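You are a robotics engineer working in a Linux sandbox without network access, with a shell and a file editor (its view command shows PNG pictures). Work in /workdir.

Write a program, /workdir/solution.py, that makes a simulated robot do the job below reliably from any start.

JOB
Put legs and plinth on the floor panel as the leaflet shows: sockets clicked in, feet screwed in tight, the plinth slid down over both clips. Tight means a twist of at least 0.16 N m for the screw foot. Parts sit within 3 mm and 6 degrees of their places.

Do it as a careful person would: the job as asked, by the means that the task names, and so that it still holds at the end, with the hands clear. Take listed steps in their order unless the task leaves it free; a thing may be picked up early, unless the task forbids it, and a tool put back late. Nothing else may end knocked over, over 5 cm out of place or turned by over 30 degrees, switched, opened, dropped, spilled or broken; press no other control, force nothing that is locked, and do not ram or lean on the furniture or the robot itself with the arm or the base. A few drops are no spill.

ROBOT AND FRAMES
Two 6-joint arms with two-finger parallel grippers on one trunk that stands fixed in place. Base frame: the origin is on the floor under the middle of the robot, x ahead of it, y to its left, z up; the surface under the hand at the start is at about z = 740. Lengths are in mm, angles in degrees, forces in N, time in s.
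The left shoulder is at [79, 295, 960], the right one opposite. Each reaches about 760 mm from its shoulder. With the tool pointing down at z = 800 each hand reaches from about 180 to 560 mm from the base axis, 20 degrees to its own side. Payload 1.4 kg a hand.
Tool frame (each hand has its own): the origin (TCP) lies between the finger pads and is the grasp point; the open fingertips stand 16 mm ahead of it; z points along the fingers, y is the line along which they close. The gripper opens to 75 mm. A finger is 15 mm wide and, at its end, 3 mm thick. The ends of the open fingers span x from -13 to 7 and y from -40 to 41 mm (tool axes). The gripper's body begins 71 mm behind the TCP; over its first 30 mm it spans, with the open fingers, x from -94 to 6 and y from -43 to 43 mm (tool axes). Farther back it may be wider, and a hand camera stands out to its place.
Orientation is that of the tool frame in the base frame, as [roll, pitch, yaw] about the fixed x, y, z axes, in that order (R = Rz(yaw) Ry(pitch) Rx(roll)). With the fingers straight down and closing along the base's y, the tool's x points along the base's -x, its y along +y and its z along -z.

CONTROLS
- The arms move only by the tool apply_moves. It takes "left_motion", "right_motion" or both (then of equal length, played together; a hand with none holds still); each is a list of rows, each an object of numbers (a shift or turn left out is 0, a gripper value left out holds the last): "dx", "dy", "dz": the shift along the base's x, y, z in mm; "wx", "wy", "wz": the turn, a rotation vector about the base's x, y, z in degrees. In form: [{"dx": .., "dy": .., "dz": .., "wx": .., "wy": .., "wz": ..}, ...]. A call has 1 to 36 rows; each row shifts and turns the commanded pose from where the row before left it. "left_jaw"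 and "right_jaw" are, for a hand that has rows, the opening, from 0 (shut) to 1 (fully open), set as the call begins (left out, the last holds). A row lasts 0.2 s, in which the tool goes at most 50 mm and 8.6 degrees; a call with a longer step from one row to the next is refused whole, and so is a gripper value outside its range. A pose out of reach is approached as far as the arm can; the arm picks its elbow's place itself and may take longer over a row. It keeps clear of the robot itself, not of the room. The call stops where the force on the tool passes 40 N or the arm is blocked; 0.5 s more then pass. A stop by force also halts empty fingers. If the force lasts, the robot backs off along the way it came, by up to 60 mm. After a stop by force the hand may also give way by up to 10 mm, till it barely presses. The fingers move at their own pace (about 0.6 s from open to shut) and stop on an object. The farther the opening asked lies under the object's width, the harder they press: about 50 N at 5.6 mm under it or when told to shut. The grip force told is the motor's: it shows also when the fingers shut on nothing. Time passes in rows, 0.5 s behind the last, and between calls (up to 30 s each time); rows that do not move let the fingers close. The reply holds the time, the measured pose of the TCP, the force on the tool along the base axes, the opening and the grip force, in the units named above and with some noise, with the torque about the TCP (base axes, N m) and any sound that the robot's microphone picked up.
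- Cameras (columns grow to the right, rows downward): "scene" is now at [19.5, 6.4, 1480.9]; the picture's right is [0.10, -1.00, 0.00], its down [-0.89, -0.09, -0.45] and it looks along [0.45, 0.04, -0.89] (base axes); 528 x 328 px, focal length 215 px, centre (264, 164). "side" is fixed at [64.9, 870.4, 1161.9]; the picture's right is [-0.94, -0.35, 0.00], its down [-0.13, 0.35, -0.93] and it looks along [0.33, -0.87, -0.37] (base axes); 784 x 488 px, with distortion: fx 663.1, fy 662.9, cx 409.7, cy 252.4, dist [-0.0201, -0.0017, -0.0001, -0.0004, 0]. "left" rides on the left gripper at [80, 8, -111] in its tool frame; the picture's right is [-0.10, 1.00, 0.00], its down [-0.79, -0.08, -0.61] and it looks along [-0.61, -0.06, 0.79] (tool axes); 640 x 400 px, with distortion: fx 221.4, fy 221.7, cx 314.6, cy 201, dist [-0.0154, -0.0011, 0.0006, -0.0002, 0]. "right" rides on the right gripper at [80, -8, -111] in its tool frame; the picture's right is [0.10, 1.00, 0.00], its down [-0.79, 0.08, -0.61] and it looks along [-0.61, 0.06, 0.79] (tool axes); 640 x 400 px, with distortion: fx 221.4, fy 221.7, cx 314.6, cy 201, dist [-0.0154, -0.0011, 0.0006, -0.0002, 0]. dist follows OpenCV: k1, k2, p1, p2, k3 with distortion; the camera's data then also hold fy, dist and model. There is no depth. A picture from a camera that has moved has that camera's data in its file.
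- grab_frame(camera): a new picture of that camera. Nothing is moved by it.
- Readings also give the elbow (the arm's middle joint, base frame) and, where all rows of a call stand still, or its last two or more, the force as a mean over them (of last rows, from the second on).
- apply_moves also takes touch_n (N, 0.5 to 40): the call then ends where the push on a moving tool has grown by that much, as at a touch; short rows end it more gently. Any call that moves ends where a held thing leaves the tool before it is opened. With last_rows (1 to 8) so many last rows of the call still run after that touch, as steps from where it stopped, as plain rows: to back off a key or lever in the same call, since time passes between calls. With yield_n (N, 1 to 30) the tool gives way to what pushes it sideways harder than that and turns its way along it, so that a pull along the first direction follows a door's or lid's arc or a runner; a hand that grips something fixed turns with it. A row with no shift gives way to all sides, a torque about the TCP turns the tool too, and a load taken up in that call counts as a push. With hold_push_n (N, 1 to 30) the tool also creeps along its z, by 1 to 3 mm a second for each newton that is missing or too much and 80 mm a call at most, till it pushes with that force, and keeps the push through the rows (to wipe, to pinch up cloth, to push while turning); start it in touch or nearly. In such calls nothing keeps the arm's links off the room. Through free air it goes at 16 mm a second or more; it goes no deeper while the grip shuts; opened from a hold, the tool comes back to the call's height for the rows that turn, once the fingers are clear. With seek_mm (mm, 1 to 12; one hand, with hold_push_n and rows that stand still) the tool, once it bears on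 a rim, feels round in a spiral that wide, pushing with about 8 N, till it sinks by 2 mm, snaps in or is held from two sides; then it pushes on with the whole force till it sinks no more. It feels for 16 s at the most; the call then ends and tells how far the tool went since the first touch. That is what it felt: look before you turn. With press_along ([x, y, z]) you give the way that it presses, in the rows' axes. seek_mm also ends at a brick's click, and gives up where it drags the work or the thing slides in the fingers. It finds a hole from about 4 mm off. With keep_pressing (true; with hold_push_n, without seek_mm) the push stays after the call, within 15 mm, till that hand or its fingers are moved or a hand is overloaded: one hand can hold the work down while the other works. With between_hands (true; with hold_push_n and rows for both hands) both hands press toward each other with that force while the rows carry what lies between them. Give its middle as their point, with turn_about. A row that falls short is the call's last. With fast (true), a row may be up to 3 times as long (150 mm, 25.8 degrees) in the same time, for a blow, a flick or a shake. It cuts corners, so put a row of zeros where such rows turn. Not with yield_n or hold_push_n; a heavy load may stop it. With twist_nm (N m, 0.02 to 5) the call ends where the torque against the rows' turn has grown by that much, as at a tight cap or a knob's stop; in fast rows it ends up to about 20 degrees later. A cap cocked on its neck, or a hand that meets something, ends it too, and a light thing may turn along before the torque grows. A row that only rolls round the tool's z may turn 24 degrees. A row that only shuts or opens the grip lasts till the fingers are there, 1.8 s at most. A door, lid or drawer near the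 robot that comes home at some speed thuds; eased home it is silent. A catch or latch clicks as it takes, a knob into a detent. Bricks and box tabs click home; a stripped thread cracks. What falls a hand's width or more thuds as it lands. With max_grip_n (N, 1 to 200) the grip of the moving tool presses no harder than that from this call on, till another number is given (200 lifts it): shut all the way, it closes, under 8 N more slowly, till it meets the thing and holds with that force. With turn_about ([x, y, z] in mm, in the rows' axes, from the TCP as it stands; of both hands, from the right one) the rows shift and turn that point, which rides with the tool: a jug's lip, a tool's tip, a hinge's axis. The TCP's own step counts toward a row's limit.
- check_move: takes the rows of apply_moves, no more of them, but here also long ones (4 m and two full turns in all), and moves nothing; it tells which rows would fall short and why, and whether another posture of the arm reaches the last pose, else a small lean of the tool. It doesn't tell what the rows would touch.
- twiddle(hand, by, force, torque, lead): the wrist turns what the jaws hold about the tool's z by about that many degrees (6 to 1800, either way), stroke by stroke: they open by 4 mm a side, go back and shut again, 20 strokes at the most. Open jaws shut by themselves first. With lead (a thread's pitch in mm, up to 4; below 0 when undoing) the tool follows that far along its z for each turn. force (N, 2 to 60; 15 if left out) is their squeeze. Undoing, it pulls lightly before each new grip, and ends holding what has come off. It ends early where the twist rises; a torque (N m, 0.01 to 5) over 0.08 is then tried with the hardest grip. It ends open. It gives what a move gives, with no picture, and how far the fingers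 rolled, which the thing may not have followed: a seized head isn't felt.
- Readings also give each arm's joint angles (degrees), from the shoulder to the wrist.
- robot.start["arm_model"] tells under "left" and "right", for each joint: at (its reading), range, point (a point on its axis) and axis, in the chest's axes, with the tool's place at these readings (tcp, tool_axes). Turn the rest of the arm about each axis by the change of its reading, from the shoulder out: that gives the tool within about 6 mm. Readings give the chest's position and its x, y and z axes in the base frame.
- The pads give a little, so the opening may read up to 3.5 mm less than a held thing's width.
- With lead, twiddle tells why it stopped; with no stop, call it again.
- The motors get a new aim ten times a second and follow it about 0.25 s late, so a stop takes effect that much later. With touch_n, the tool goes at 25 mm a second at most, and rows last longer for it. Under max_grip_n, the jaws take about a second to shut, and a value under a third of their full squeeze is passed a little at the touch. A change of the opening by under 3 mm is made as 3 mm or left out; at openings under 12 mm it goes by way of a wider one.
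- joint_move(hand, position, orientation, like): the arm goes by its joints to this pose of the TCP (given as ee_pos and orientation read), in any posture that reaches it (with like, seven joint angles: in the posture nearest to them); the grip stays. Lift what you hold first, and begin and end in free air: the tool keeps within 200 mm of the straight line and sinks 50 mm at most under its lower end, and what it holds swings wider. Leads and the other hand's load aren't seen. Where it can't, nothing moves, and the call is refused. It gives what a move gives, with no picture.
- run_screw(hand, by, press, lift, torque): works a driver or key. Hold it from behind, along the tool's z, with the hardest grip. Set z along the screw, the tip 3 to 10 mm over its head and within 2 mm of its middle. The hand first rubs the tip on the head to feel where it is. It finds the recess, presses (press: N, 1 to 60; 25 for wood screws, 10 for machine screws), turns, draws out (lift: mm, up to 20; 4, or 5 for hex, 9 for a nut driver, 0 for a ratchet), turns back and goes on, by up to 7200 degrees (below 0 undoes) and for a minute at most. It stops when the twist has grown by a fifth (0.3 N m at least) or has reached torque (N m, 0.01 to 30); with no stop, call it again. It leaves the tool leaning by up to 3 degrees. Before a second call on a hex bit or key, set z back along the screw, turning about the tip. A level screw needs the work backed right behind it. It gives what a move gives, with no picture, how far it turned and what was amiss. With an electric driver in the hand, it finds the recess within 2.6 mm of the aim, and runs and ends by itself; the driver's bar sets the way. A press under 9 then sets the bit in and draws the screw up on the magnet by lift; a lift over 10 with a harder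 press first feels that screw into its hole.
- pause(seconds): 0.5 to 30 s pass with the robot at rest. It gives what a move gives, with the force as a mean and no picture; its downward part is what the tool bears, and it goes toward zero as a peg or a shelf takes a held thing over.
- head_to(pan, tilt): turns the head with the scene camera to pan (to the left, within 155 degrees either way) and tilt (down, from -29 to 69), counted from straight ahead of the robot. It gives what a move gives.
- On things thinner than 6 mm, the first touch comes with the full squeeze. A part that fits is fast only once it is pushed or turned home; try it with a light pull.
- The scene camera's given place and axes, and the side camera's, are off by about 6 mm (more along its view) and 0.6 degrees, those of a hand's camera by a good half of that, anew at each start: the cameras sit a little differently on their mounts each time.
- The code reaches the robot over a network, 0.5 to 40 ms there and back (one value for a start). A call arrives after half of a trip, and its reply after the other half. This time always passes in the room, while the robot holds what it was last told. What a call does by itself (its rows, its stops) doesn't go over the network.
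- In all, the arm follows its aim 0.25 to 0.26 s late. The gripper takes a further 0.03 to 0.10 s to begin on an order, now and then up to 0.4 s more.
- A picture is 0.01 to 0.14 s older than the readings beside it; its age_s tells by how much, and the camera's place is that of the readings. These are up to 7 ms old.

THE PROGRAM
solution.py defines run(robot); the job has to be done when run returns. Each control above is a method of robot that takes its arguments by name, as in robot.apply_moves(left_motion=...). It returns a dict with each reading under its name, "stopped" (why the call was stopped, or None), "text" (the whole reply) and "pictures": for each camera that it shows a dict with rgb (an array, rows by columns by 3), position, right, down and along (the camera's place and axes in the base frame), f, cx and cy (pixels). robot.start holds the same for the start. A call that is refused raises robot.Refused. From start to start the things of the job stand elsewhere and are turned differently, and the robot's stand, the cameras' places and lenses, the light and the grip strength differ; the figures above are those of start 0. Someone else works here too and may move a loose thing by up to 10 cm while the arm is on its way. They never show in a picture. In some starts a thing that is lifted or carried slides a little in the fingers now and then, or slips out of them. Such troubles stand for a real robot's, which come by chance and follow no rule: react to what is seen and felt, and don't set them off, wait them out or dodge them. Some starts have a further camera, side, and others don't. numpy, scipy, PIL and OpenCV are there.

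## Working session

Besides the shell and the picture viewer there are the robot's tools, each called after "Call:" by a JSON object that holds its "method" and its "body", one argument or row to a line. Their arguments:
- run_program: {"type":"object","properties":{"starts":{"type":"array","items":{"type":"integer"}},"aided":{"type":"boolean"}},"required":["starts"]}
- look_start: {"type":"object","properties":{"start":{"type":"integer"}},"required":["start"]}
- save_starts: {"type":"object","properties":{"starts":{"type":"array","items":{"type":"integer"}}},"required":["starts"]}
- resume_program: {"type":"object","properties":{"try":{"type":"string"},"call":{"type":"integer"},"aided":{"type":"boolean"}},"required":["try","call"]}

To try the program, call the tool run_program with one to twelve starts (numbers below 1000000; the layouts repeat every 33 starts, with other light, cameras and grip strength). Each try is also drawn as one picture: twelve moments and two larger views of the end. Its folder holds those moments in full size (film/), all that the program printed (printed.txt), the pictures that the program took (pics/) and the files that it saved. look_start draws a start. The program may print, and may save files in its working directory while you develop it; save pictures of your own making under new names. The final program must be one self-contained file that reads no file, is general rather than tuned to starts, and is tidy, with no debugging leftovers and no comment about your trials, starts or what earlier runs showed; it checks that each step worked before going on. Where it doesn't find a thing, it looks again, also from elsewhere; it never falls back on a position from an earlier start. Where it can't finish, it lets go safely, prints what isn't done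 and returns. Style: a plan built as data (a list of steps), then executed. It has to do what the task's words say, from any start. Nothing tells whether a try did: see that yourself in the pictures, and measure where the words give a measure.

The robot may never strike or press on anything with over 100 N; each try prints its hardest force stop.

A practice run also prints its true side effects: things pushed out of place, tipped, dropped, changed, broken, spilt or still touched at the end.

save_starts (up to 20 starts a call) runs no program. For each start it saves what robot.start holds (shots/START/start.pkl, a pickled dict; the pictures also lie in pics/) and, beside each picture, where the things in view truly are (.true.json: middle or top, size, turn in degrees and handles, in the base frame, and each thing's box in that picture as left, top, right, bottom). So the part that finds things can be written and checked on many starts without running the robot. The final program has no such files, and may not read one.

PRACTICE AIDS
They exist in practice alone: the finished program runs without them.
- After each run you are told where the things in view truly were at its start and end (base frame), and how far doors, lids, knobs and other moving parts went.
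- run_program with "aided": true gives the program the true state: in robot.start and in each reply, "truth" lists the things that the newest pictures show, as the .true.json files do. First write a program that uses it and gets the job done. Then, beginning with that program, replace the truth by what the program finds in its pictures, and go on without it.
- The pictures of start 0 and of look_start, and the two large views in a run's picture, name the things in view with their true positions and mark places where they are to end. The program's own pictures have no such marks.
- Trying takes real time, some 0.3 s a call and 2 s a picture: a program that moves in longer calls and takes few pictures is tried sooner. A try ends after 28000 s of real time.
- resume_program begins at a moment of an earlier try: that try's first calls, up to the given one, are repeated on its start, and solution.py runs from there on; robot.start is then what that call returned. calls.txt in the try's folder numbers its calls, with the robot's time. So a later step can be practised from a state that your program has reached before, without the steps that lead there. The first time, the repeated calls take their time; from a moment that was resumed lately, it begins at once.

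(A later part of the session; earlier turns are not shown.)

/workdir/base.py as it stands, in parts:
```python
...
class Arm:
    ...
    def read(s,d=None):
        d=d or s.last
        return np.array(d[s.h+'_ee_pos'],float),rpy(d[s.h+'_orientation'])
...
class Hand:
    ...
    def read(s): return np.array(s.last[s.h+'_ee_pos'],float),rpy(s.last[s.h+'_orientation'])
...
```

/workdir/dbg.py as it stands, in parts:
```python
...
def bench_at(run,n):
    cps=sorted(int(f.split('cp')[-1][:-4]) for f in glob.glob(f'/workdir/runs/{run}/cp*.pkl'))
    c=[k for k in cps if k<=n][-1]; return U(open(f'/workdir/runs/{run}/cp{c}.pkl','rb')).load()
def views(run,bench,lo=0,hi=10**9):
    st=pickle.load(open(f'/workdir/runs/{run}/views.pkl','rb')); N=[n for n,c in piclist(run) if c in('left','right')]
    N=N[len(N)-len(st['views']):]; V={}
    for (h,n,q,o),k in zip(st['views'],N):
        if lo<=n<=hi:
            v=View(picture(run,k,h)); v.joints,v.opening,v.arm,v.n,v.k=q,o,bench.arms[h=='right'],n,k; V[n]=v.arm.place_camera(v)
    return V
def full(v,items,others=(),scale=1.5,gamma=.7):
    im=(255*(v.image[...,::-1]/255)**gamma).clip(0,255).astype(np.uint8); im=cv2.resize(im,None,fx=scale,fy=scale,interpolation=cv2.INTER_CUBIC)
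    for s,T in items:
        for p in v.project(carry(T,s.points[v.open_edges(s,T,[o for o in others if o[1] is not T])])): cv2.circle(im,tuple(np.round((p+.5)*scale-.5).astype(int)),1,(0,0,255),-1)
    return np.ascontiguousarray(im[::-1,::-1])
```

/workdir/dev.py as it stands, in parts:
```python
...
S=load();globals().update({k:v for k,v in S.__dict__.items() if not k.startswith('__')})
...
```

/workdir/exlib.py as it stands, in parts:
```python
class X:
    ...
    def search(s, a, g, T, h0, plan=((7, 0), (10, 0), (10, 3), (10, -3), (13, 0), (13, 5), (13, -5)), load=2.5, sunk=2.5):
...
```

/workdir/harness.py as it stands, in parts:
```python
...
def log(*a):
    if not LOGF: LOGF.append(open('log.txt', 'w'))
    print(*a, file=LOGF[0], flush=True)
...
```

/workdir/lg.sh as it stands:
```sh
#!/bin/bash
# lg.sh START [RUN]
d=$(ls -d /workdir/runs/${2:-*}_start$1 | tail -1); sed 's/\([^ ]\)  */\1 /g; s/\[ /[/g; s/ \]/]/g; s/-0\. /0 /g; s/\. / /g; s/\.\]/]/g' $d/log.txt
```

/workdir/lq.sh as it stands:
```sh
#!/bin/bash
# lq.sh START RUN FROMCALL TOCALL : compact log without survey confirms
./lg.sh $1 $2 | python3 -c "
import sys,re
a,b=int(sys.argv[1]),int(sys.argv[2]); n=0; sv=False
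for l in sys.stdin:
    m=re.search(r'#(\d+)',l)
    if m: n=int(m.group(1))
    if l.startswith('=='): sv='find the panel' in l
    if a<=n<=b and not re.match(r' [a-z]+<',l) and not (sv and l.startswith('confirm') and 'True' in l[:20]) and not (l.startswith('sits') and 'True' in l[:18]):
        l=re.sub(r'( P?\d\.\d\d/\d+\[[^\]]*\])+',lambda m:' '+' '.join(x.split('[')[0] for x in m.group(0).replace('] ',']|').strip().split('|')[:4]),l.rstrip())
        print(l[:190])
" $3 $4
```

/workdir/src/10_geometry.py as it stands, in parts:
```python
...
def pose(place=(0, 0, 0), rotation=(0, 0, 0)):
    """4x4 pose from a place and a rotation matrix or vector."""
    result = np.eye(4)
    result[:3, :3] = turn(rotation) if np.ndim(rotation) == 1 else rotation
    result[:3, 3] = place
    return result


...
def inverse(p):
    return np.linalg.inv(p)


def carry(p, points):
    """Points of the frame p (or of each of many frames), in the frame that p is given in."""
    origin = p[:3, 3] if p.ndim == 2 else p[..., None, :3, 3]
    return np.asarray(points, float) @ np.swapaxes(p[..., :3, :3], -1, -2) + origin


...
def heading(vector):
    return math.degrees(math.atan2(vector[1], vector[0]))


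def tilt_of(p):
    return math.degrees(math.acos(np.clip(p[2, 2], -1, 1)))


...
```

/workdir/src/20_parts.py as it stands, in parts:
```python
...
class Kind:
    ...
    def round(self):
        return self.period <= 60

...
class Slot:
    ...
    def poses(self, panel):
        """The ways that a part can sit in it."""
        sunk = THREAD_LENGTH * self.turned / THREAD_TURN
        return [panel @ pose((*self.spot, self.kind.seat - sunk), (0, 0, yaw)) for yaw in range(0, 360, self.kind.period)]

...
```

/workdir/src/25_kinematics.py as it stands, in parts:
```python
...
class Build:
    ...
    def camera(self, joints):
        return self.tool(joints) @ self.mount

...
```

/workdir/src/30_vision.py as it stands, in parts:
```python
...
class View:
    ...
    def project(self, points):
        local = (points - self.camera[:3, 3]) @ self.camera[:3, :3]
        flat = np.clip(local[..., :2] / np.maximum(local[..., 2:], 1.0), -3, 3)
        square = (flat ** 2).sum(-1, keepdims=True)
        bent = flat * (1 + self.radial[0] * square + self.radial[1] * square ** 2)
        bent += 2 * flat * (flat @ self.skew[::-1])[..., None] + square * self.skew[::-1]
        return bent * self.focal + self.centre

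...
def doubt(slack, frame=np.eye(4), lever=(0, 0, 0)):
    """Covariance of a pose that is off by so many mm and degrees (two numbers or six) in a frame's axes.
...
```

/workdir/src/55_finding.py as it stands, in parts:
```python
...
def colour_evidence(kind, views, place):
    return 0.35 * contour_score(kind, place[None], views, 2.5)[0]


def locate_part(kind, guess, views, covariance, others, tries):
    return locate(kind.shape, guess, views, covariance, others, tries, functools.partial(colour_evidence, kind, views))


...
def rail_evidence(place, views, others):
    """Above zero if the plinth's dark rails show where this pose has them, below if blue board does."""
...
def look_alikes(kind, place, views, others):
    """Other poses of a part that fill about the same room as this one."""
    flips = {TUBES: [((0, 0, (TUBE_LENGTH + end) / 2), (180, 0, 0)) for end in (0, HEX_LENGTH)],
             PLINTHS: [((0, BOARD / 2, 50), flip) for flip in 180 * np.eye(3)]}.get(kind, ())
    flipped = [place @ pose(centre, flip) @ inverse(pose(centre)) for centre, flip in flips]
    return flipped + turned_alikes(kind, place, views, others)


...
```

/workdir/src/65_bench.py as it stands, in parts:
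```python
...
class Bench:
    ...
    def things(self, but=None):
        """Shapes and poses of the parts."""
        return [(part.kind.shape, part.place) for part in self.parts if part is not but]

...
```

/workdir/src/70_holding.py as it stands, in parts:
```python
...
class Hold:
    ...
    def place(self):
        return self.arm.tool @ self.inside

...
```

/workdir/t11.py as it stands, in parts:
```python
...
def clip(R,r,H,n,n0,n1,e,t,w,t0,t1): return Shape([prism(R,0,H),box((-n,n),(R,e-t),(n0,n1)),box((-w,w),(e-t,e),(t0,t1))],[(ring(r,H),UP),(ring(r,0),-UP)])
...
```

```bash
cd /workdir; cat > z1.py <<'E'
from dbg import *
run='053_start28'; b=bench_at(run,488); V=views(run,b,485,526)
print(sorted(V))
part=[p for p in b.loose if p.kind is S.PLINTHS][0]
ims=[]
for n,T in ((485,S.pose((399.3,-3,760.2))),(488,S.pose((399,-6,758))),(491,S.pose((399,-2,758)))):
    v=V[n]; oth=b.things(part); slack=np.array((4,4,2.5,1,1,2))
    f=S.locate_part(S.PLINTHS,T,[v],S.doubt(slack,T),oth,30)
    fs=[f]+[S.locate_part(S.PLINTHS,s,[v],S.doubt(slack,s),oth,8) for s in S.look_alikes(S.PLINTHS,f.place,[v],oth)]
    for g in fs: print(n,g.place[:3,3].round(),round(S.heading(g.place[:,0])),round(S.tilt_of(g.place)),round(g.support,2),round(g.seen),'rail',round(S.rail_evidence(g.place,[v],oth),2),'col',round(S.colour_evidence(S.PLINTHS,[v],g.place),2))
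    ims.append(full(v,[(S.PLINTH,f.place)],scale=1))
ims.append(full(V[503],[],scale=1))
cv2.imwrite('v/a.png',np.vstack([np.hstack(ims[:2]),np.hstack(ims[2:])]))
E
python3 z1.py
```

```text
[485, 488, 491, 499, 502, 507, 516, 519, 522, 525]
485 [398.  -2. 758.] 0 0 0.88 114 rail 0.0 col 0.2
485 [399.  14. 857.] 0 179 0.76 114 rail 0.0 col 0.19
485 [400.  -2. 857.] -180 179 0.81 114 rail 0.0 col 0.18
485 [398.  14. 757.] -180 1 0.81 109 rail 0.0 col 0.21
488 [399.  -8. 757.] 0 3 0.86 144 rail 0.0 col 0.27
488 [399.  13. 856.] 0 177 0.72 176 rail 0.0 col 0.19
488 [399.  -3. 857.] -180 177 0.77 159 rail 0.0 col 0.24
488 [398.   8. 756.] -180 3 0.77 173 rail 0.0 col 0.2
491 [401.  -2. 757.] 0 0 0.75 146 rail 0.0 col 0.17
491 [400.  14. 856.] 0 177 0.75 145 rail 0.0 col 0.22
491 [402.  -2. 856.] -180 177 0.68 174 rail 0.0 col 0.17
491 [402.  19. 757.] -180 3 0.82 127 rail 0.0 col 0.23Traceback (most recent call last):
  File "/workdir/z1.py", line 12, in <module>
    ims.append(full(V[503],[],scale=1))
                    ~^^^^^
KeyError: 503
```

View /workdir/v/a.png

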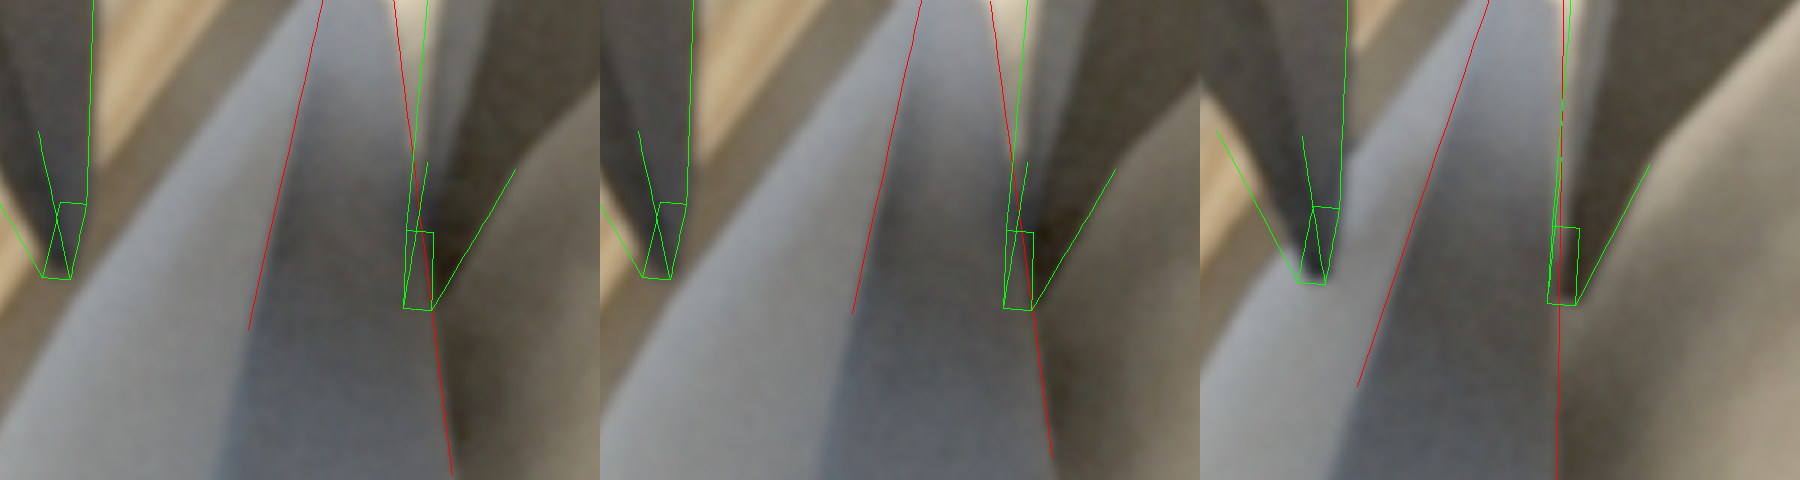

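```bash
cd /workdir; cat > z1.py <<'E'
from dbg import *
import re
ims=[]
for run in ('053_start28','053_start25','053_start26','053_start27','053_start29','053_start21','050_start3','050_start4','050_start16'):
    L=open(f'runs/{run}/log.txt').read()
    ns=[int(n) for n in re.findall(r'sits #(\d+) \w+ the plinth',L)]
    b=bench_at(run,ns[0]); part=b.plinth_slot.part
    if part is None: continue
    oth=b.things(part)
    for n in ns[:1]+ns[-1:]:
        b=bench_at(run,n); part=b.plinth_slot.part; oth=b.things(part)
        V=views(run,b,n-(1 if n==ns[0] else 17),n); vs=list(V.values())
        T=S.locate_part(S.PLINTHS,part.place,vs,S.doubt((2,2,2,.7,.7,.7),part.place),oth,10).place
        print(run,n,len(vs),[round(S.rail_evidence(p,vs,oth),2) for p in [T,*S.look_alikes(S.PLINTHS,T,vs,oth)]])
        if n==ns[0] and len(ims)<2: ims.append(full(vs[-1],[(S.PLINTH,T)],scale=1.2))
cv2.imwrite('v/a.png',np.hstack(ims))
E
python3 z1.py
```

```text
053_start28 532 1 [np.float64(0.27), np.float64(0.0), np.float64(-0.13), np.float64(0.0)]
053_start28 868 7 [np.float64(0.51), np.float64(0.0), np.float64(-0.05), np.float64(0.0)]
053_start25 607 1 [np.float64(0.4), np.float64(0.0), np.float64(0.01), np.float64(0.0)]
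053_start25 875 7 [np.float64(0.44), np.float64(0.0), np.float64(0.28), np.float64(0.0)]
053_start26 602 1 [np.float64(0.31), np.float64(0.0), np.float64(-0.13), np.float64(0.0)]
053_start26 920 7 [np.float64(0.51), np.float64(0.0), np.float64(0.02), np.float64(0.0)]
053_start27 554 1 [np.float64(0.32), np.float64(0.0), np.float64(-0.11), np.float64(0.0)]
053_start27 831 7 [np.float64(0.57), np.float64(0.0), np.float64(0.16), np.float64(0.0)]
053_start29 496 1 [np.float64(0.0), np.float64(0.0), np.float64(0.0), np.float64(0.0)]
053_start29 890 9 [np.float64(0.39), np.float64(0.0), np.float64(0.26), np.float64(0.0)]
053_start21 591 1 [np.float64(0.44), np.float64(0.0), np.float64(-0.07), np.float64(0.0)]
053_start21 866 9 [np.float64(0.23), np.float64(0.0), np.float64(0.16), np.float64(0.0)]
050_start3 615 1 [np.float64(0.31), np.float64(0.0), np.float64(-0.13), np.float64(0.0)]
050_start3 893 7 [np.float64(0.38), np.float64(0.0), np.float64(-0.2), np.float64(0.0)]
050_start4 761 1 [np.float64(0.29), np.float64(0.0), np.float64(-0.13), np.float64(0.0)]
050_start4 1052 7 [np.float64(0.43), np.float64(0.0), np.float64(-0.09), np.float64(0.0)]
050_start16 491 1 [np.float64(0.31), np.float64(0.0), np.float64(-0.13), np.float64(0.0)]
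050_start16 761 7 [np.float64(0.53), np.float64(0.0), np.float64(-0.06), np.float64(0.0)]
```

View /workdir/v/a.png

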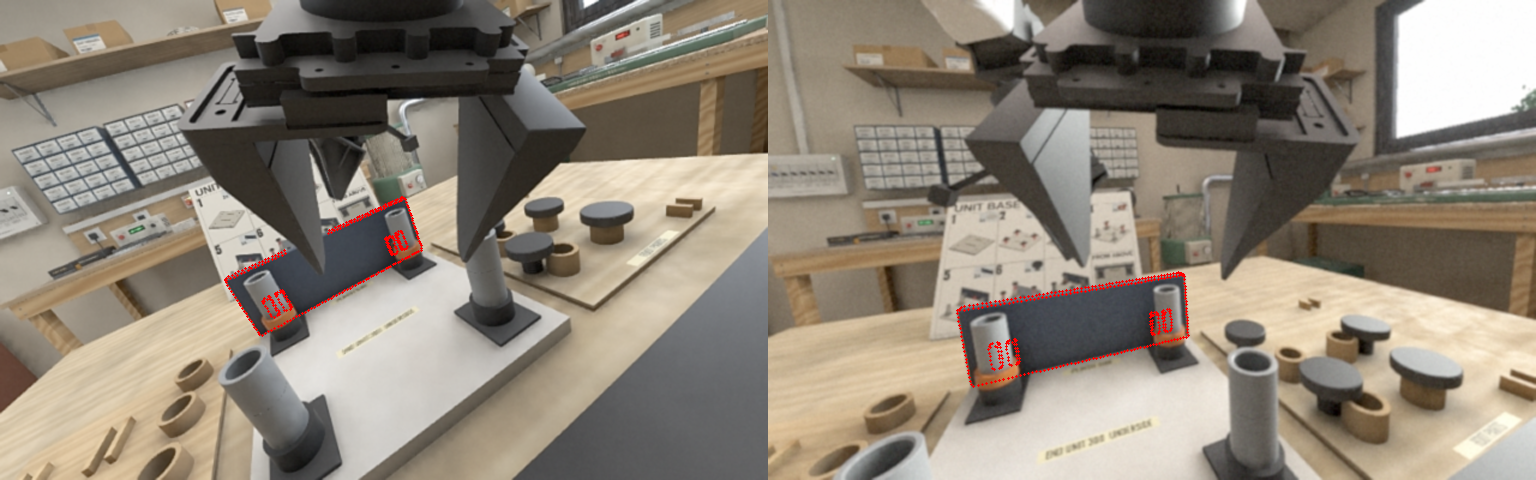

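```bash
cd /workdir; cat > z1.py <<'E'
from dbg import *
import re
ims=[]
for run in ('053_start28','053_start25','053_start26','053_start27','053_start29','053_start21'):
    L=open(f'runs/{run}/log.txt').read()
    k=L.rindex('== put in the plinth'); n=int(re.search(r'sight #(\d+)',L[k:]).group(1))
    b=bench_at(run,n); V=views(run,b,n-1,n); v=list(V.values())[-1]
    seat=b.plinth_slot.poses(b.panel)[0]
    p=v.project(S.carry(seat,np.array([[0,0,80.]])))[0].round().astype(int)
    im=(255*(v.image[...,::-1]/255)**.6).clip(0,255).astype(np.uint8)
    im=cv2.copyMakeBorder(im,200,200,200,200,0)[p[1]+200-90:p[1]+200+90,p[0]+200-140:p[0]+200+140][::-1,::-1]
    ims.append(cv2.resize(im,None,fx=2,fy=2,interpolation=cv2.INTER_CUBIC)); print(run,n,S.carry(S.inverse(seat),v.camera[:3,3]).round())
cv2.imwrite('v/a.png',np.vstack([np.hstack(ims[:3]),np.hstack(ims[3:])]))
E
python3 z1.py; sed -n '/^def viewpoints/,/^def [a-u]/p' src/*.py | head -50; sed -n '/def hides/,/^$/p' src/10_geometry.py
```

```text
053_start28 503 [ -36. -407.  200.]
053_start25 576 [  -1. -364.  208.]
053_start26 580 [  13. -373.  211.]
053_start27 531 [ -16. -414.  198.]
053_start29 476 [   2. -387.  202.]
053_start21 564 [  -2. -329.  206.]
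def viewpoints(arm, marks, obstacles, count, facing=UP, pool=0.25, seed=0, screens=()):
    """Postures from which the hand's camera sees marks on a face well. Of the best share, the most unlike."""
    x, y, _ = marks.mean(0)
    low, high = (max(235, x - 300), y - 300, 890, -80, -20, -35), (max(300, x + 40), y + 300, 1000, 80, 45, 35)
    draws = np.random.default_rng(seed).uniform(low, high, (4000, 6))
    joints = arm.build.joints(np.array([shifted(pointing(*d[3:]), d[:3]) for d in draws if d[1] * arm.side > -100]))
    joints = joints[(joint_room(joints) > 6) & (joints[:, 1] > -28)]  # folded up further, it is in its own way
    joints = joints[np.minimum(*clearance(arm, joints, FULL_OPENING, obstacles)) >= 30]
    merits = []
    for tool in arm.build.tool(joints):
        camera = tool @ arm.build.mount
        local = carry(inverse(camera), marks)
        shown = (np.abs(local[:, :2]) < local[:, 2:] * (1.25, 0.8)).all(1)
        shown &= ~hand_shape(75).hides(carry(inverse(tool), marks), arm.build.mount[:3, 3], 3)
        for shape, place in screens:
            shown &= ~shape.hides(carry(inverse(place), marks), carry(inverse(place), camera[:3, 3]), 3)
        merits.append(shown @ ((camera[:3, 3] - marks) @ facing / np.linalg.norm(local, axis=1) ** 1.3))
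    joints = joints[np.argsort(merits)[::-1][:max(10, int(len(joints) * pool))]]
    chosen = list(joints[:1])
    while 0 < len(chosen) < count:
        chosen.append(joints[np.linalg.norm(joints[:, None] - chosen, axis=2).min(1).argmax()])
    ordered = [arm.aim]
    while chosen:
        ordered.append(chosen.pop(int(np.linalg.norm(chosen - ordered[-1], axis=1).argmin())))
    return ordered[1:]
# ---------------------------------------------------------------- the panel as a yardstick


def outline_of(*corners):
    def hides(self, points, eye, margin):
        """Which points the shape, grown by margin, hides from the eye (all in its own frame)."""
        hidden = np.zeros(len(points), bool)
        for planes in self.planes:
            near = points @ planes[:, :3].T + planes[:, 3] - margin
            slope = near - (planes[:, :3] @ eye + planes[:, 3] - margin) + 1e-9
            crossing = near / slope
            enter = np.where(slope > 0, crossing, 0).max(1)
            leave = np.where(slope < 0, crossing, 1).min(1)
            hidden |= np.maximum(enter, 0) < np.minimum(leave, 1)
        return hidden
```

View /workdir/v/a.png

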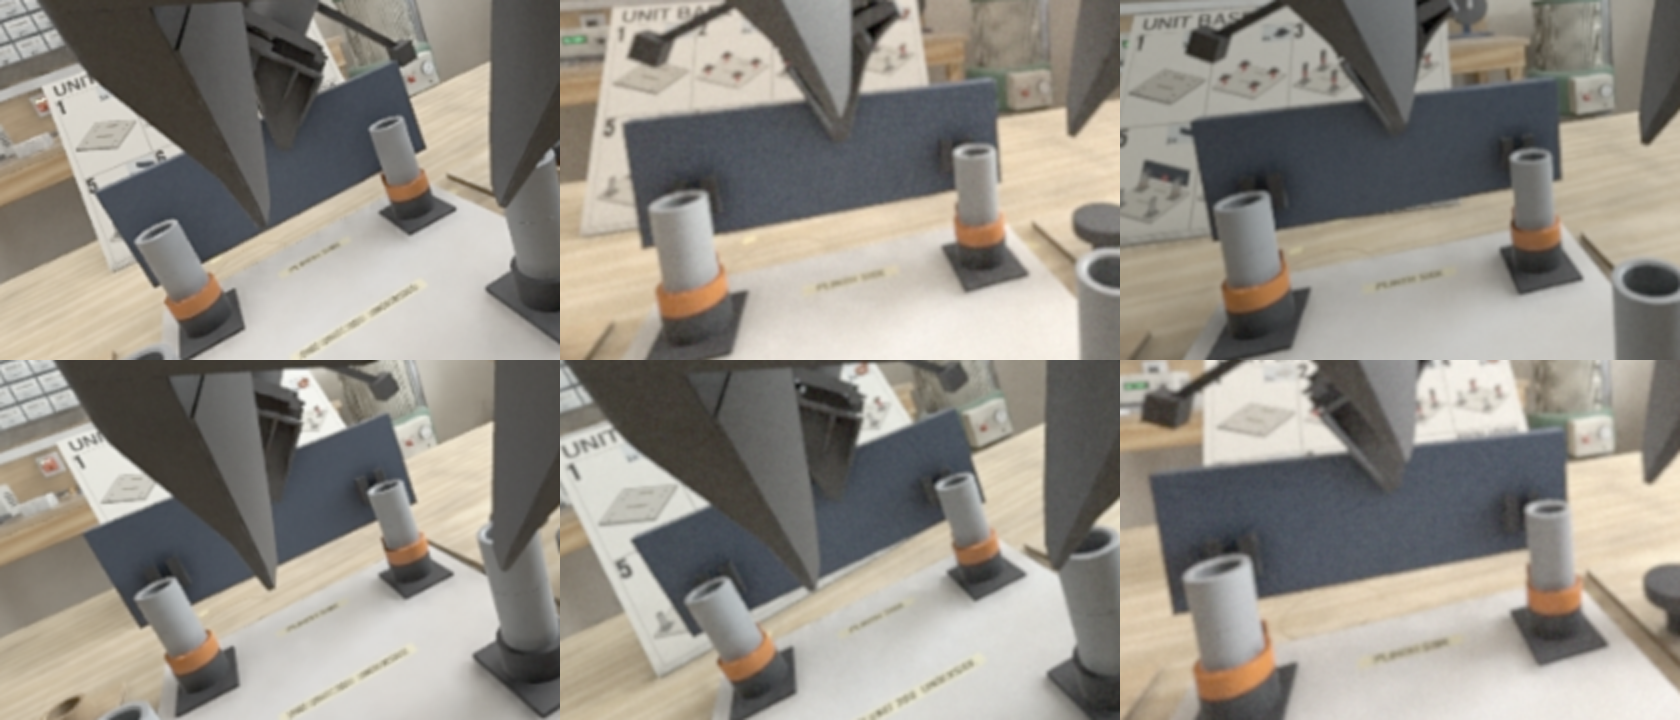

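```bash
cd /workdir; grep -n "^==\|SETBACK\|!!" runs/053_start22/log.txt | tail -32 | cut -c1-330; ./lq.sh 22 053 560 620 | sed 's/  */ /g' | cut -c1-200 | tail -32
```

```text
92:== put in socket 3 #176 t=364.4 real=584
109:   !! #202 None snap
113:== put in socket 2 #210 t=451.1 real=671
137:   !! #254 None snap
141:== put in socket 1 #262 t=544.6 real=788
154:   !! #284 None snap
158:== put in tube 1 #292 t=593.4 real=853
179:== put in tube 2 #319 t=642.1 real=934
194:== put in tube 3 #341 t=676.5 real=980
211:== put in tube 4 #365 t=718.0 real=1029
225:== put in clip 1 #389 t=757.3 real=1087
233:SETBACK the clip isn't where it was
234:== find the panel and the parts #392 t=769.6 real=1098
255:== put in clip 1 #431 t=848.8 real=1192
274:== put in clip 2 #461 t=932.9 real=1315
282:SETBACK something is in the fingers' way
283:== find the panel and the parts #471 t=949.7 real=1332
302:== put in clip 2 #510 t=1023.9 real=1413
327:SETBACK clip 2 doesn't sit as it should
328:== put in clip 2 #546 t=1125.2 real=1611
338:SETBACK clip 2 doesn't sit as it should
339:== put in clip 2 #561 t=1151.1 real=1648
349:== put in the plinth #579 t=1180.5 real=1693
364:   !! #611 left hand out of reach, approached as far as the arm can: row 19 (row 19: the arm would meet the other arm; short by 10.0 mm and 1.0 degrees)
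365:SETBACK the left arm was stopped: out of reach
366:== find the panel and the parts #611 t=1234.4 real=1765
368:   !! #612 right hand out of reach, approached as far as the arm can: row 1 (row 1: the arm would meet the other arm; short by 19.0 mm and 3.0 degrees)
369:SETBACK the right arm was stopped: out of reach
370:== find the panel and the parts #612 t=1235.2 real=1766
372:   !! #615 right hand out of reach, approached as far as the arm can: row 1 (row 1: the arm would meet the other arm; short by 3.0 mm and 0.0 degrees)
373:SETBACK the right arm was stopped: out of reach
374:== find the panel and the parts #615 t=1237.3 real=1768
 take #569 o39.8 e[0.6 2.3 1.3 0.6 0 0.4] tool [-36 9 137] (9s)
 work_down #570 True e[0.4 1.1 -1.3 0.4 0.3 0.4] F[0.6 -0.5 1.8] (6s)
 sight #571 0.53/41 0.52/41 0.39/30 P0.70/374 e[0.6 -1.2 -7.3 0.8 -3.1 -5.6] F[0.6 -0.5 1.8]
 sight #573 0.55/43 0.54/39 0.55/39 P0.70/383 e[1.4 0.1 -6.9 1.3 -3.2 -1.2] F[0.7 0.9 1.4]
 sits #579 True clip 2 0.46/99 0.47/96 0.48/62 0.51/57 TRUE d[-1 -5 -0] y88 t0
== put in the plinth #579 t=1180.5 real=1693
hang_plinth( the plinth ) #579
 plan_move #579 Move(6.7 right w16 at goal [19 -20 87] <[503.9 -24.3 758] y-91 t0> last)
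 choose_part #579 plinth<[406.6 -404.4 748.8] y179 t0> Move(6.7 right w16 at goal [19 -20 87] <[503.9 -24.3 758] y-91 t0> last)
 confirm #581 True plinth<[409.3 -403.9 747.7] y179 t1> 0.70/150 0.69/178 0.70/158 0.63/137 TRUE d[0 -4 -1] y0 t0
 take #585 o15.7 e[-0.4 0 -0.4 0 0.3 0.3] tool [1 -25 -1]
 lift_off #587 0.69/75 TRUE d[1 -4 0] y0 t1
 plan_move #587 Move(14.2 right w16 at goal [0 -24 -1] <[375.5 -17.9 758] y179 t0> rest)
 set_down( <[375.5 -17.9 758] y179 t0> ) #587
 confirm #599 True plinth<[378.3 -19.5 758.1] y179 t0> 0.57/151 0.71/164 0.73/161 0.71/172 TRUE d[8 -2 0] y0 t0
 plan_move #599 Move(6.8 right w16 at goal [23 -24 87] <[503.9 -24.3 758] y-91 t0> last)
 confirm #601 True plinth<[378.8 -18 758.4] y179 t1> 0.79/143 0.78/173 0.78/153 0.77/174 TRUE d[9 -1 0] y0 t0
 take #607 o15.7 e[0.8 -0.9 1.3 -0.4 0 -0.2] tool [0 -30 -1] (6s)
 lift_off #609 0.69/77 TRUE d[7 -3 2] y0 t1
 plan_move #609 Move(4.3 right w16 at goal [24 -25 86] <[503.9 -24.3 758] y-91 t0> last)
 !! #611 left hand out of reach, approached as far as the arm can: row 19 (row 19: the arm would meet the other arm; short by 10.0 mm and 1.0 degrees)
SETBACK the left arm was stopped: out of reach
== find the panel and the parts #611 t=1234.4 real=1765
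free_hands( ) #611
 !! #612 right hand out of reach, approached as far as the arm can: row 1 (row 1: the arm would meet the other arm; short by 19.0 mm and 3.0 degrees)
SETBACK the right arm was stopped: out of reach
== find the panel and the parts #612 t=1235.2 real=1766
free_hands( ) #612
 !! #615 right hand out of reach, approached as far as the arm can: row 1 (row 1: the arm would meet the other arm; short by 3.0 mm and 0.0 degrees)
SETBACK the right arm was stopped: out of reach
== find the panel and the parts #615 t=1237.3 real=1768
END #615 t=1237.3 real=1768
```

```bash
cd /workdir; cat src/45_room.py; for s in 21 25 29; do grep -B3 "out of reach" runs/053_start$s/log.txt | grep -v "^ *[a-z]*<" | cut -c1-330; done
```

```text
# ---------------------------------------------------------------- keeping clear

FAR = 40.0
BASE_PLATE = Shape([box((-200, 160), (-445, 445), (600, 882))], spacing=500)
LEAFLET = Shape([np.r_[box((-12, 200), (-227, 227), (0,)), box((153, 200), (-227, 227), (270,))]], spacing=500)
TRAY_CLUTTER_Z = 766.0


@functools.cache
def hand_points(opening):
    """Points on the fingertips, and on the rest of the hand."""
    tips = np.concatenate(both_fingers(surface_points(FINGER_TIP, 7), opening))
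    finger = np.r_[surface_points(FINGER, 14), surface_points(FINGER_BACK, 16)]
    rest = [*both_fingers(finger[finger[:, 2] < -12], opening),
            surface_points(PALM, 26), surface_points(CAMERA_STALK, 22)]
    return tips, np.concatenate(rest)


def gaps(points, obstacles):
    """For each cloud of points (n x m x 3), how near it comes to the obstacles."""
    flat = points.reshape(-1, 3)
    least = np.full(len(flat), FAR * 2)
    for shape, place in obstacles:
        corners = carry(place, shape.corners)
        near = np.arange(len(flat))
        for axis in (2, 0, 1):
            values = flat[near, axis]
            near = near[(values > corners[:, axis].min() - FAR * 2) & (values < corners[:, axis].max() + FAR * 2)]
        for first in range(0, len(near), 5000):
            some = near[first:first + 5000]
            least[some] = np.minimum(least[some], shape.distance(carry(inverse(place), flat[some])))
    return least.reshape(points.shape[:-1]).min(-1)


def clearance(arm, joints, opening, obstacles):
    """How far the fingertips, and how far hand and forearm, keep from table and obstacles."""
    tools, places = arm.build.links(joints)
    _, elbow, knuckle, wrist = places.swapaxes(0, 1)
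    tips, rest = (carry(tools, points) for points in hand_points(round(opening)))
    links = np.stack([wrist, wrist + 45 * tools[:, :3, 2], knuckle, (2 * knuckle + elbow) / 3], 1)
    tip_gap = np.minimum(gaps(tips, obstacles), tips[..., 2].min(1) - TABLE_Z + 2)
    over_tray = rest[..., 2].min(1) - TRAY_Z
    rest_gap = np.minimum(gaps(rest, obstacles), np.maximum(over_tray - 8.5, over_tray / 3))
    link_gap = np.minimum(gaps(links, obstacles), links[..., 2].min(1) - TRAY_CLUTTER_Z) - 42
    return np.minimum(tip_gap, FAR), np.minimum(np.minimum(rest_gap, link_gap), FAR - 5)


def lifted(arm, joints, level):
    """Joints that bring the tool up to a level: straight up while it reaches, then by the shoulder."""
    tool = arm.build.tool(joints)
    rise = max(0.0, level - tool[2, 3])
    for share in (1, 0.75, 0.5, 0.25, 0):
        result = arm.build.joints(raised(tool, rise * share))
        if joint_room(result) > 2:
            break
    lever = np.hypot(tool[0, 3] - 80, tool[1, 3] - 300 * arm.side)
    return result - np.degrees(rise * (1 - share) / lever) * np.eye(6)[1]


def joint_path(arm, stops, mm=36, degrees=7):
    """Rows from one set of joint readings to the next, in none of which the tool goes farther than that."""
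    path = []
    for a, b in zip(stops, stops[1:]):
        poses = arm.build.tool(np.linspace(a, b, 7))
        steps = np.array([step_to(p, q) for p, q in zip(poses, poses[1:])])
        count = 6 * (np.linalg.norm(steps.reshape(-1, 2, 3), axis=2) / (mm, degrees)).max()
        path += list(np.linspace(a, b, math.ceil(count) + 1)[1:])
    return np.array(path or [stops[-1]])


def route(arm, goal, obstacles, opening, load=None, margin=18):
    """A path of joint readings to the goal, as low as it can go clear of everything."""
    options = []
    for level in (0, 830, 860, 890, 920, 950, 980, 1020):
        stops = [arm.aim, lifted(arm, arm.aim, level), lifted(arm, goal, level), goal]
        path = np.r_[[arm.aim], joint_path(arm, stops, 14, 4)]
        room = np.minimum(*clearance(arm, path, opening, obstacles))
        if load is not None:
            points = carry(arm.build.tool(path), load)
            room = np.minimum(room, np.minimum(gaps(points, obstacles), points[..., 2].min(1) - TRAY_CLUTTER_Z))
        places = arm.build.tool(path)[:, :3, 3]
        aside = np.linalg.norm(places[:, None, :2] - places[[0, -1], :2], axis=2)
        wanted = np.minimum(margin, (room[[0, -1]] - 2 + 0.3 * aside).min(1))
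        options.append(((room - wanted).min(), level, stops))
        if options[-1][0] >= 0:
            break
    return eased(arm.aim, joint_path(arm, max(options)[2]))


def travel(arm, goal, obstacles, opening=FULL_OPENING):
    """Take an empty hand to the goal's joint readings."""
    arm.play(route(arm, goal, obstacles, max(opening, arm.opening)), opening)
    if arm.astray:
        arm.renew_aim()


def body_of(arm):
    """An arm as obstacles to the other."""
    tools, places = arm.build.links(arm.joints)
    cube = box(*[(-36, 36)] * 3)
    limbs = [np.r_[cube + a, cube + b] for a, b in itertools.pairwise([*places[0, 1:], carry(tools[0], (-44, 0, -120))])]
    return [(hand_shape(round(arm.opening)), tools[0]), (Shape([CAMERA_STALK], spacing=500), tools[0]),
            (Shape(limbs, spacing=500), pose())]


def viewpoints(arm, marks, obstacles, count, facing=UP, pool=0.25, seed=0, screens=()):
    """Postures from which the hand's camera sees marks on a face well. Of the best share, the most unlike."""
    x, y, _ = marks.mean(0)
    low, high = (max(235, x - 300), y - 300, 890, -80, -20, -35), (max(300, x + 40), y + 300, 1000, 80, 45, 35)
    draws = np.random.default_rng(seed).uniform(low, high, (4000, 6))
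    joints = arm.build.joints(np.array([shifted(pointing(*d[3:]), d[:3]) for d in draws if d[1] * arm.side > -100]))
    joints = joints[(joint_room(joints) > 6) & (joints[:, 1] > -28)]  # folded up further, it is in its own way
    joints = joints[np.minimum(*clearance(arm, joints, FULL_OPENING, obstacles)) >= 30]
    merits = []
    for tool in arm.build.tool(joints):
        camera = tool @ arm.build.mount
        local = carry(inverse(camera), marks)
        shown = (np.abs(local[:, :2]) < local[:, 2:] * (1.25, 0.8)).all(1)
        shown &= ~hand_shape(75).hides(carry(inverse(tool), marks), arm.build.mount[:3, 3], 3)
        for shape, place in screens:
            shown &= ~shape.hides(carry(inverse(place), marks), carry(inverse(place), camera[:3, 3]), 3)
        merits.append(shown @ ((camera[:3, 3] - marks) @ facing / np.linalg.norm(local, axis=1) ** 1.3))
    joints = joints[np.argsort(merits)[::-1][:max(10, int(len(joints) * pool))]]
    chosen = list(joints[:1])
    while 0 < len(chosen) < count:
        chosen.append(joints[np.linalg.norm(joints[:, None] - chosen, axis=2).min(1).argmax()])
    ordered = [arm.aim]
    while chosen:
        ordered.append(chosen.pop(int(np.linalg.norm(chosen - ordered[-1], axis=1).argmin())))
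    return ordered[1:]
 lift_off #76 0.66/194[1 0 2 1 0 0] TRUE d[-3. -5.  3.] y-16 t93
 plan_move #76 Move(4.9 right w29 at goal [  0. -61.   0.] <[382.8  41.4 758. ] y-90 t0> last)
 set_down( <[382.8  41.4 758. ] y-90 t0> ) #76
   !! #87 right hand out of reach, approached as far as the arm can: row 7 (row 7: the arm would meet the robot's body; short by 5.0 mm and 0.0 degrees)
SETBACK the right arm was stopped: out of reach
--
 take #489 o15.8 e[-0.8  0.1 -1.1 -0.3  0.3 -0.2] tool [ -3. -20. -15.]
 lift_off #491 0.82/50[-1 1 2 0 1 0] TRUE d[-0. -5.  1.] y-16 t1
 plan_move #491 Move(3.4 right w16 at goal [ 16. -16.  89.] <[450.3  40.3 758. ] y-90 t0> last)
   !! #493 left hand out of reach, approached as far as the arm can: row 15 (row 15: the arm would meet the other arm; short by 21.0 mm and 3.0 degrees)
SETBACK the left arm was stopped: out of reach
== find the panel and the parts #493 t=1015.9 real=1456
free_hands( ) #493
   !! #494 right hand out of reach, approached as far as the arm can: row 1 (row 1: the arm would meet the other arm; short by 6.0 mm and 1.0 degrees)
SETBACK the right arm was stopped: out of reach
 take #505 o15.8 e[ 0.6 -0.9 -1.  -0.2 -0.  -0. ] tool [ -0. -31.   1.]
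 lift_off #507 0.74/80[0 1 1 0 0 0] TRUE d[ 0.  3. -0.] y1 t1
 plan_move #507 Move(3.8 right w16 at goal [ 24. -24.  88.] <[476.8  51.3 758. ] y-90 t0> last)
   !! #508 right hand out of reach, approached as far as the arm can: row 16 (row 16: the arm can't take that pose from this posture; short by 9.0 mm and 2.0 degrees)
SETBACK the right arm was stopped: out of reach
 confirm #265 True tube<[216.8 284.6 747.1] y171 t0> 0.34/121[1 0 0 -1 -2 -9] 0.40/132[0 0 0 0 0 18] 0.64/122[0 0 0 0 0 -2] 0.64/122[0 0 0 0 0 5] TRUE d[ 3.  0. -2.] y60 t0
 plan_move #265 Move(2.9 left w33 at goal [ -0.  -0. -34.] <[307.6 153.3 764. ] y146 t0> last)
 confirm #267 True tube<[217.2 283.6 747. ] y170 t0> 0.35/122[2 0 0 -1 -2 16] 0.37/133[0  0  1  0  0 -12] 0.59/120[0 0 0 0 0 13] 0.58/121[0  0  0  0  0 -18] TRUE d[ 3. -1. -2.] y60 t0
   !! #268 left hand out of reach, approached as far as the arm can: row 2 (row 2: the arm would meet the robot's body; short by 5.0 mm and 0.0 degrees)
SETBACK the left arm was stopped: out of reach
--
 plan_move #307 Move(11.4 right w33 at goal [ 21.  47. -46.] <[306.4 154.2 764. ] y86 t0> last)
 choose_part #307 tube<[215.1 284.2 748.3] y177 t0> Move(2.9 left w33 at goal [ -0.  -0. -49.] <[306.4 154.2 764. ] y146 t0> last)
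 confirm #309 True tube<[217.6 284.3 746.2] y179 t1> 0.35/124[2 0 2 -1 -1 -2] 0.40/131[1 0 -1 0 1 -7] 0.68/120[0 0 -1 0 0 2] 0.68/122[0  0 -1  0  0 -14] TRUE d[ 3. -0. -3.] y60 t0
   !! #311 left hand out of reach, approached as far as the arm can: row 4 (row 4: the arm would meet the robot's body; short by 9.0 mm and 0.0 degrees)
SETBACK the left arm was stopped: out of reach
```

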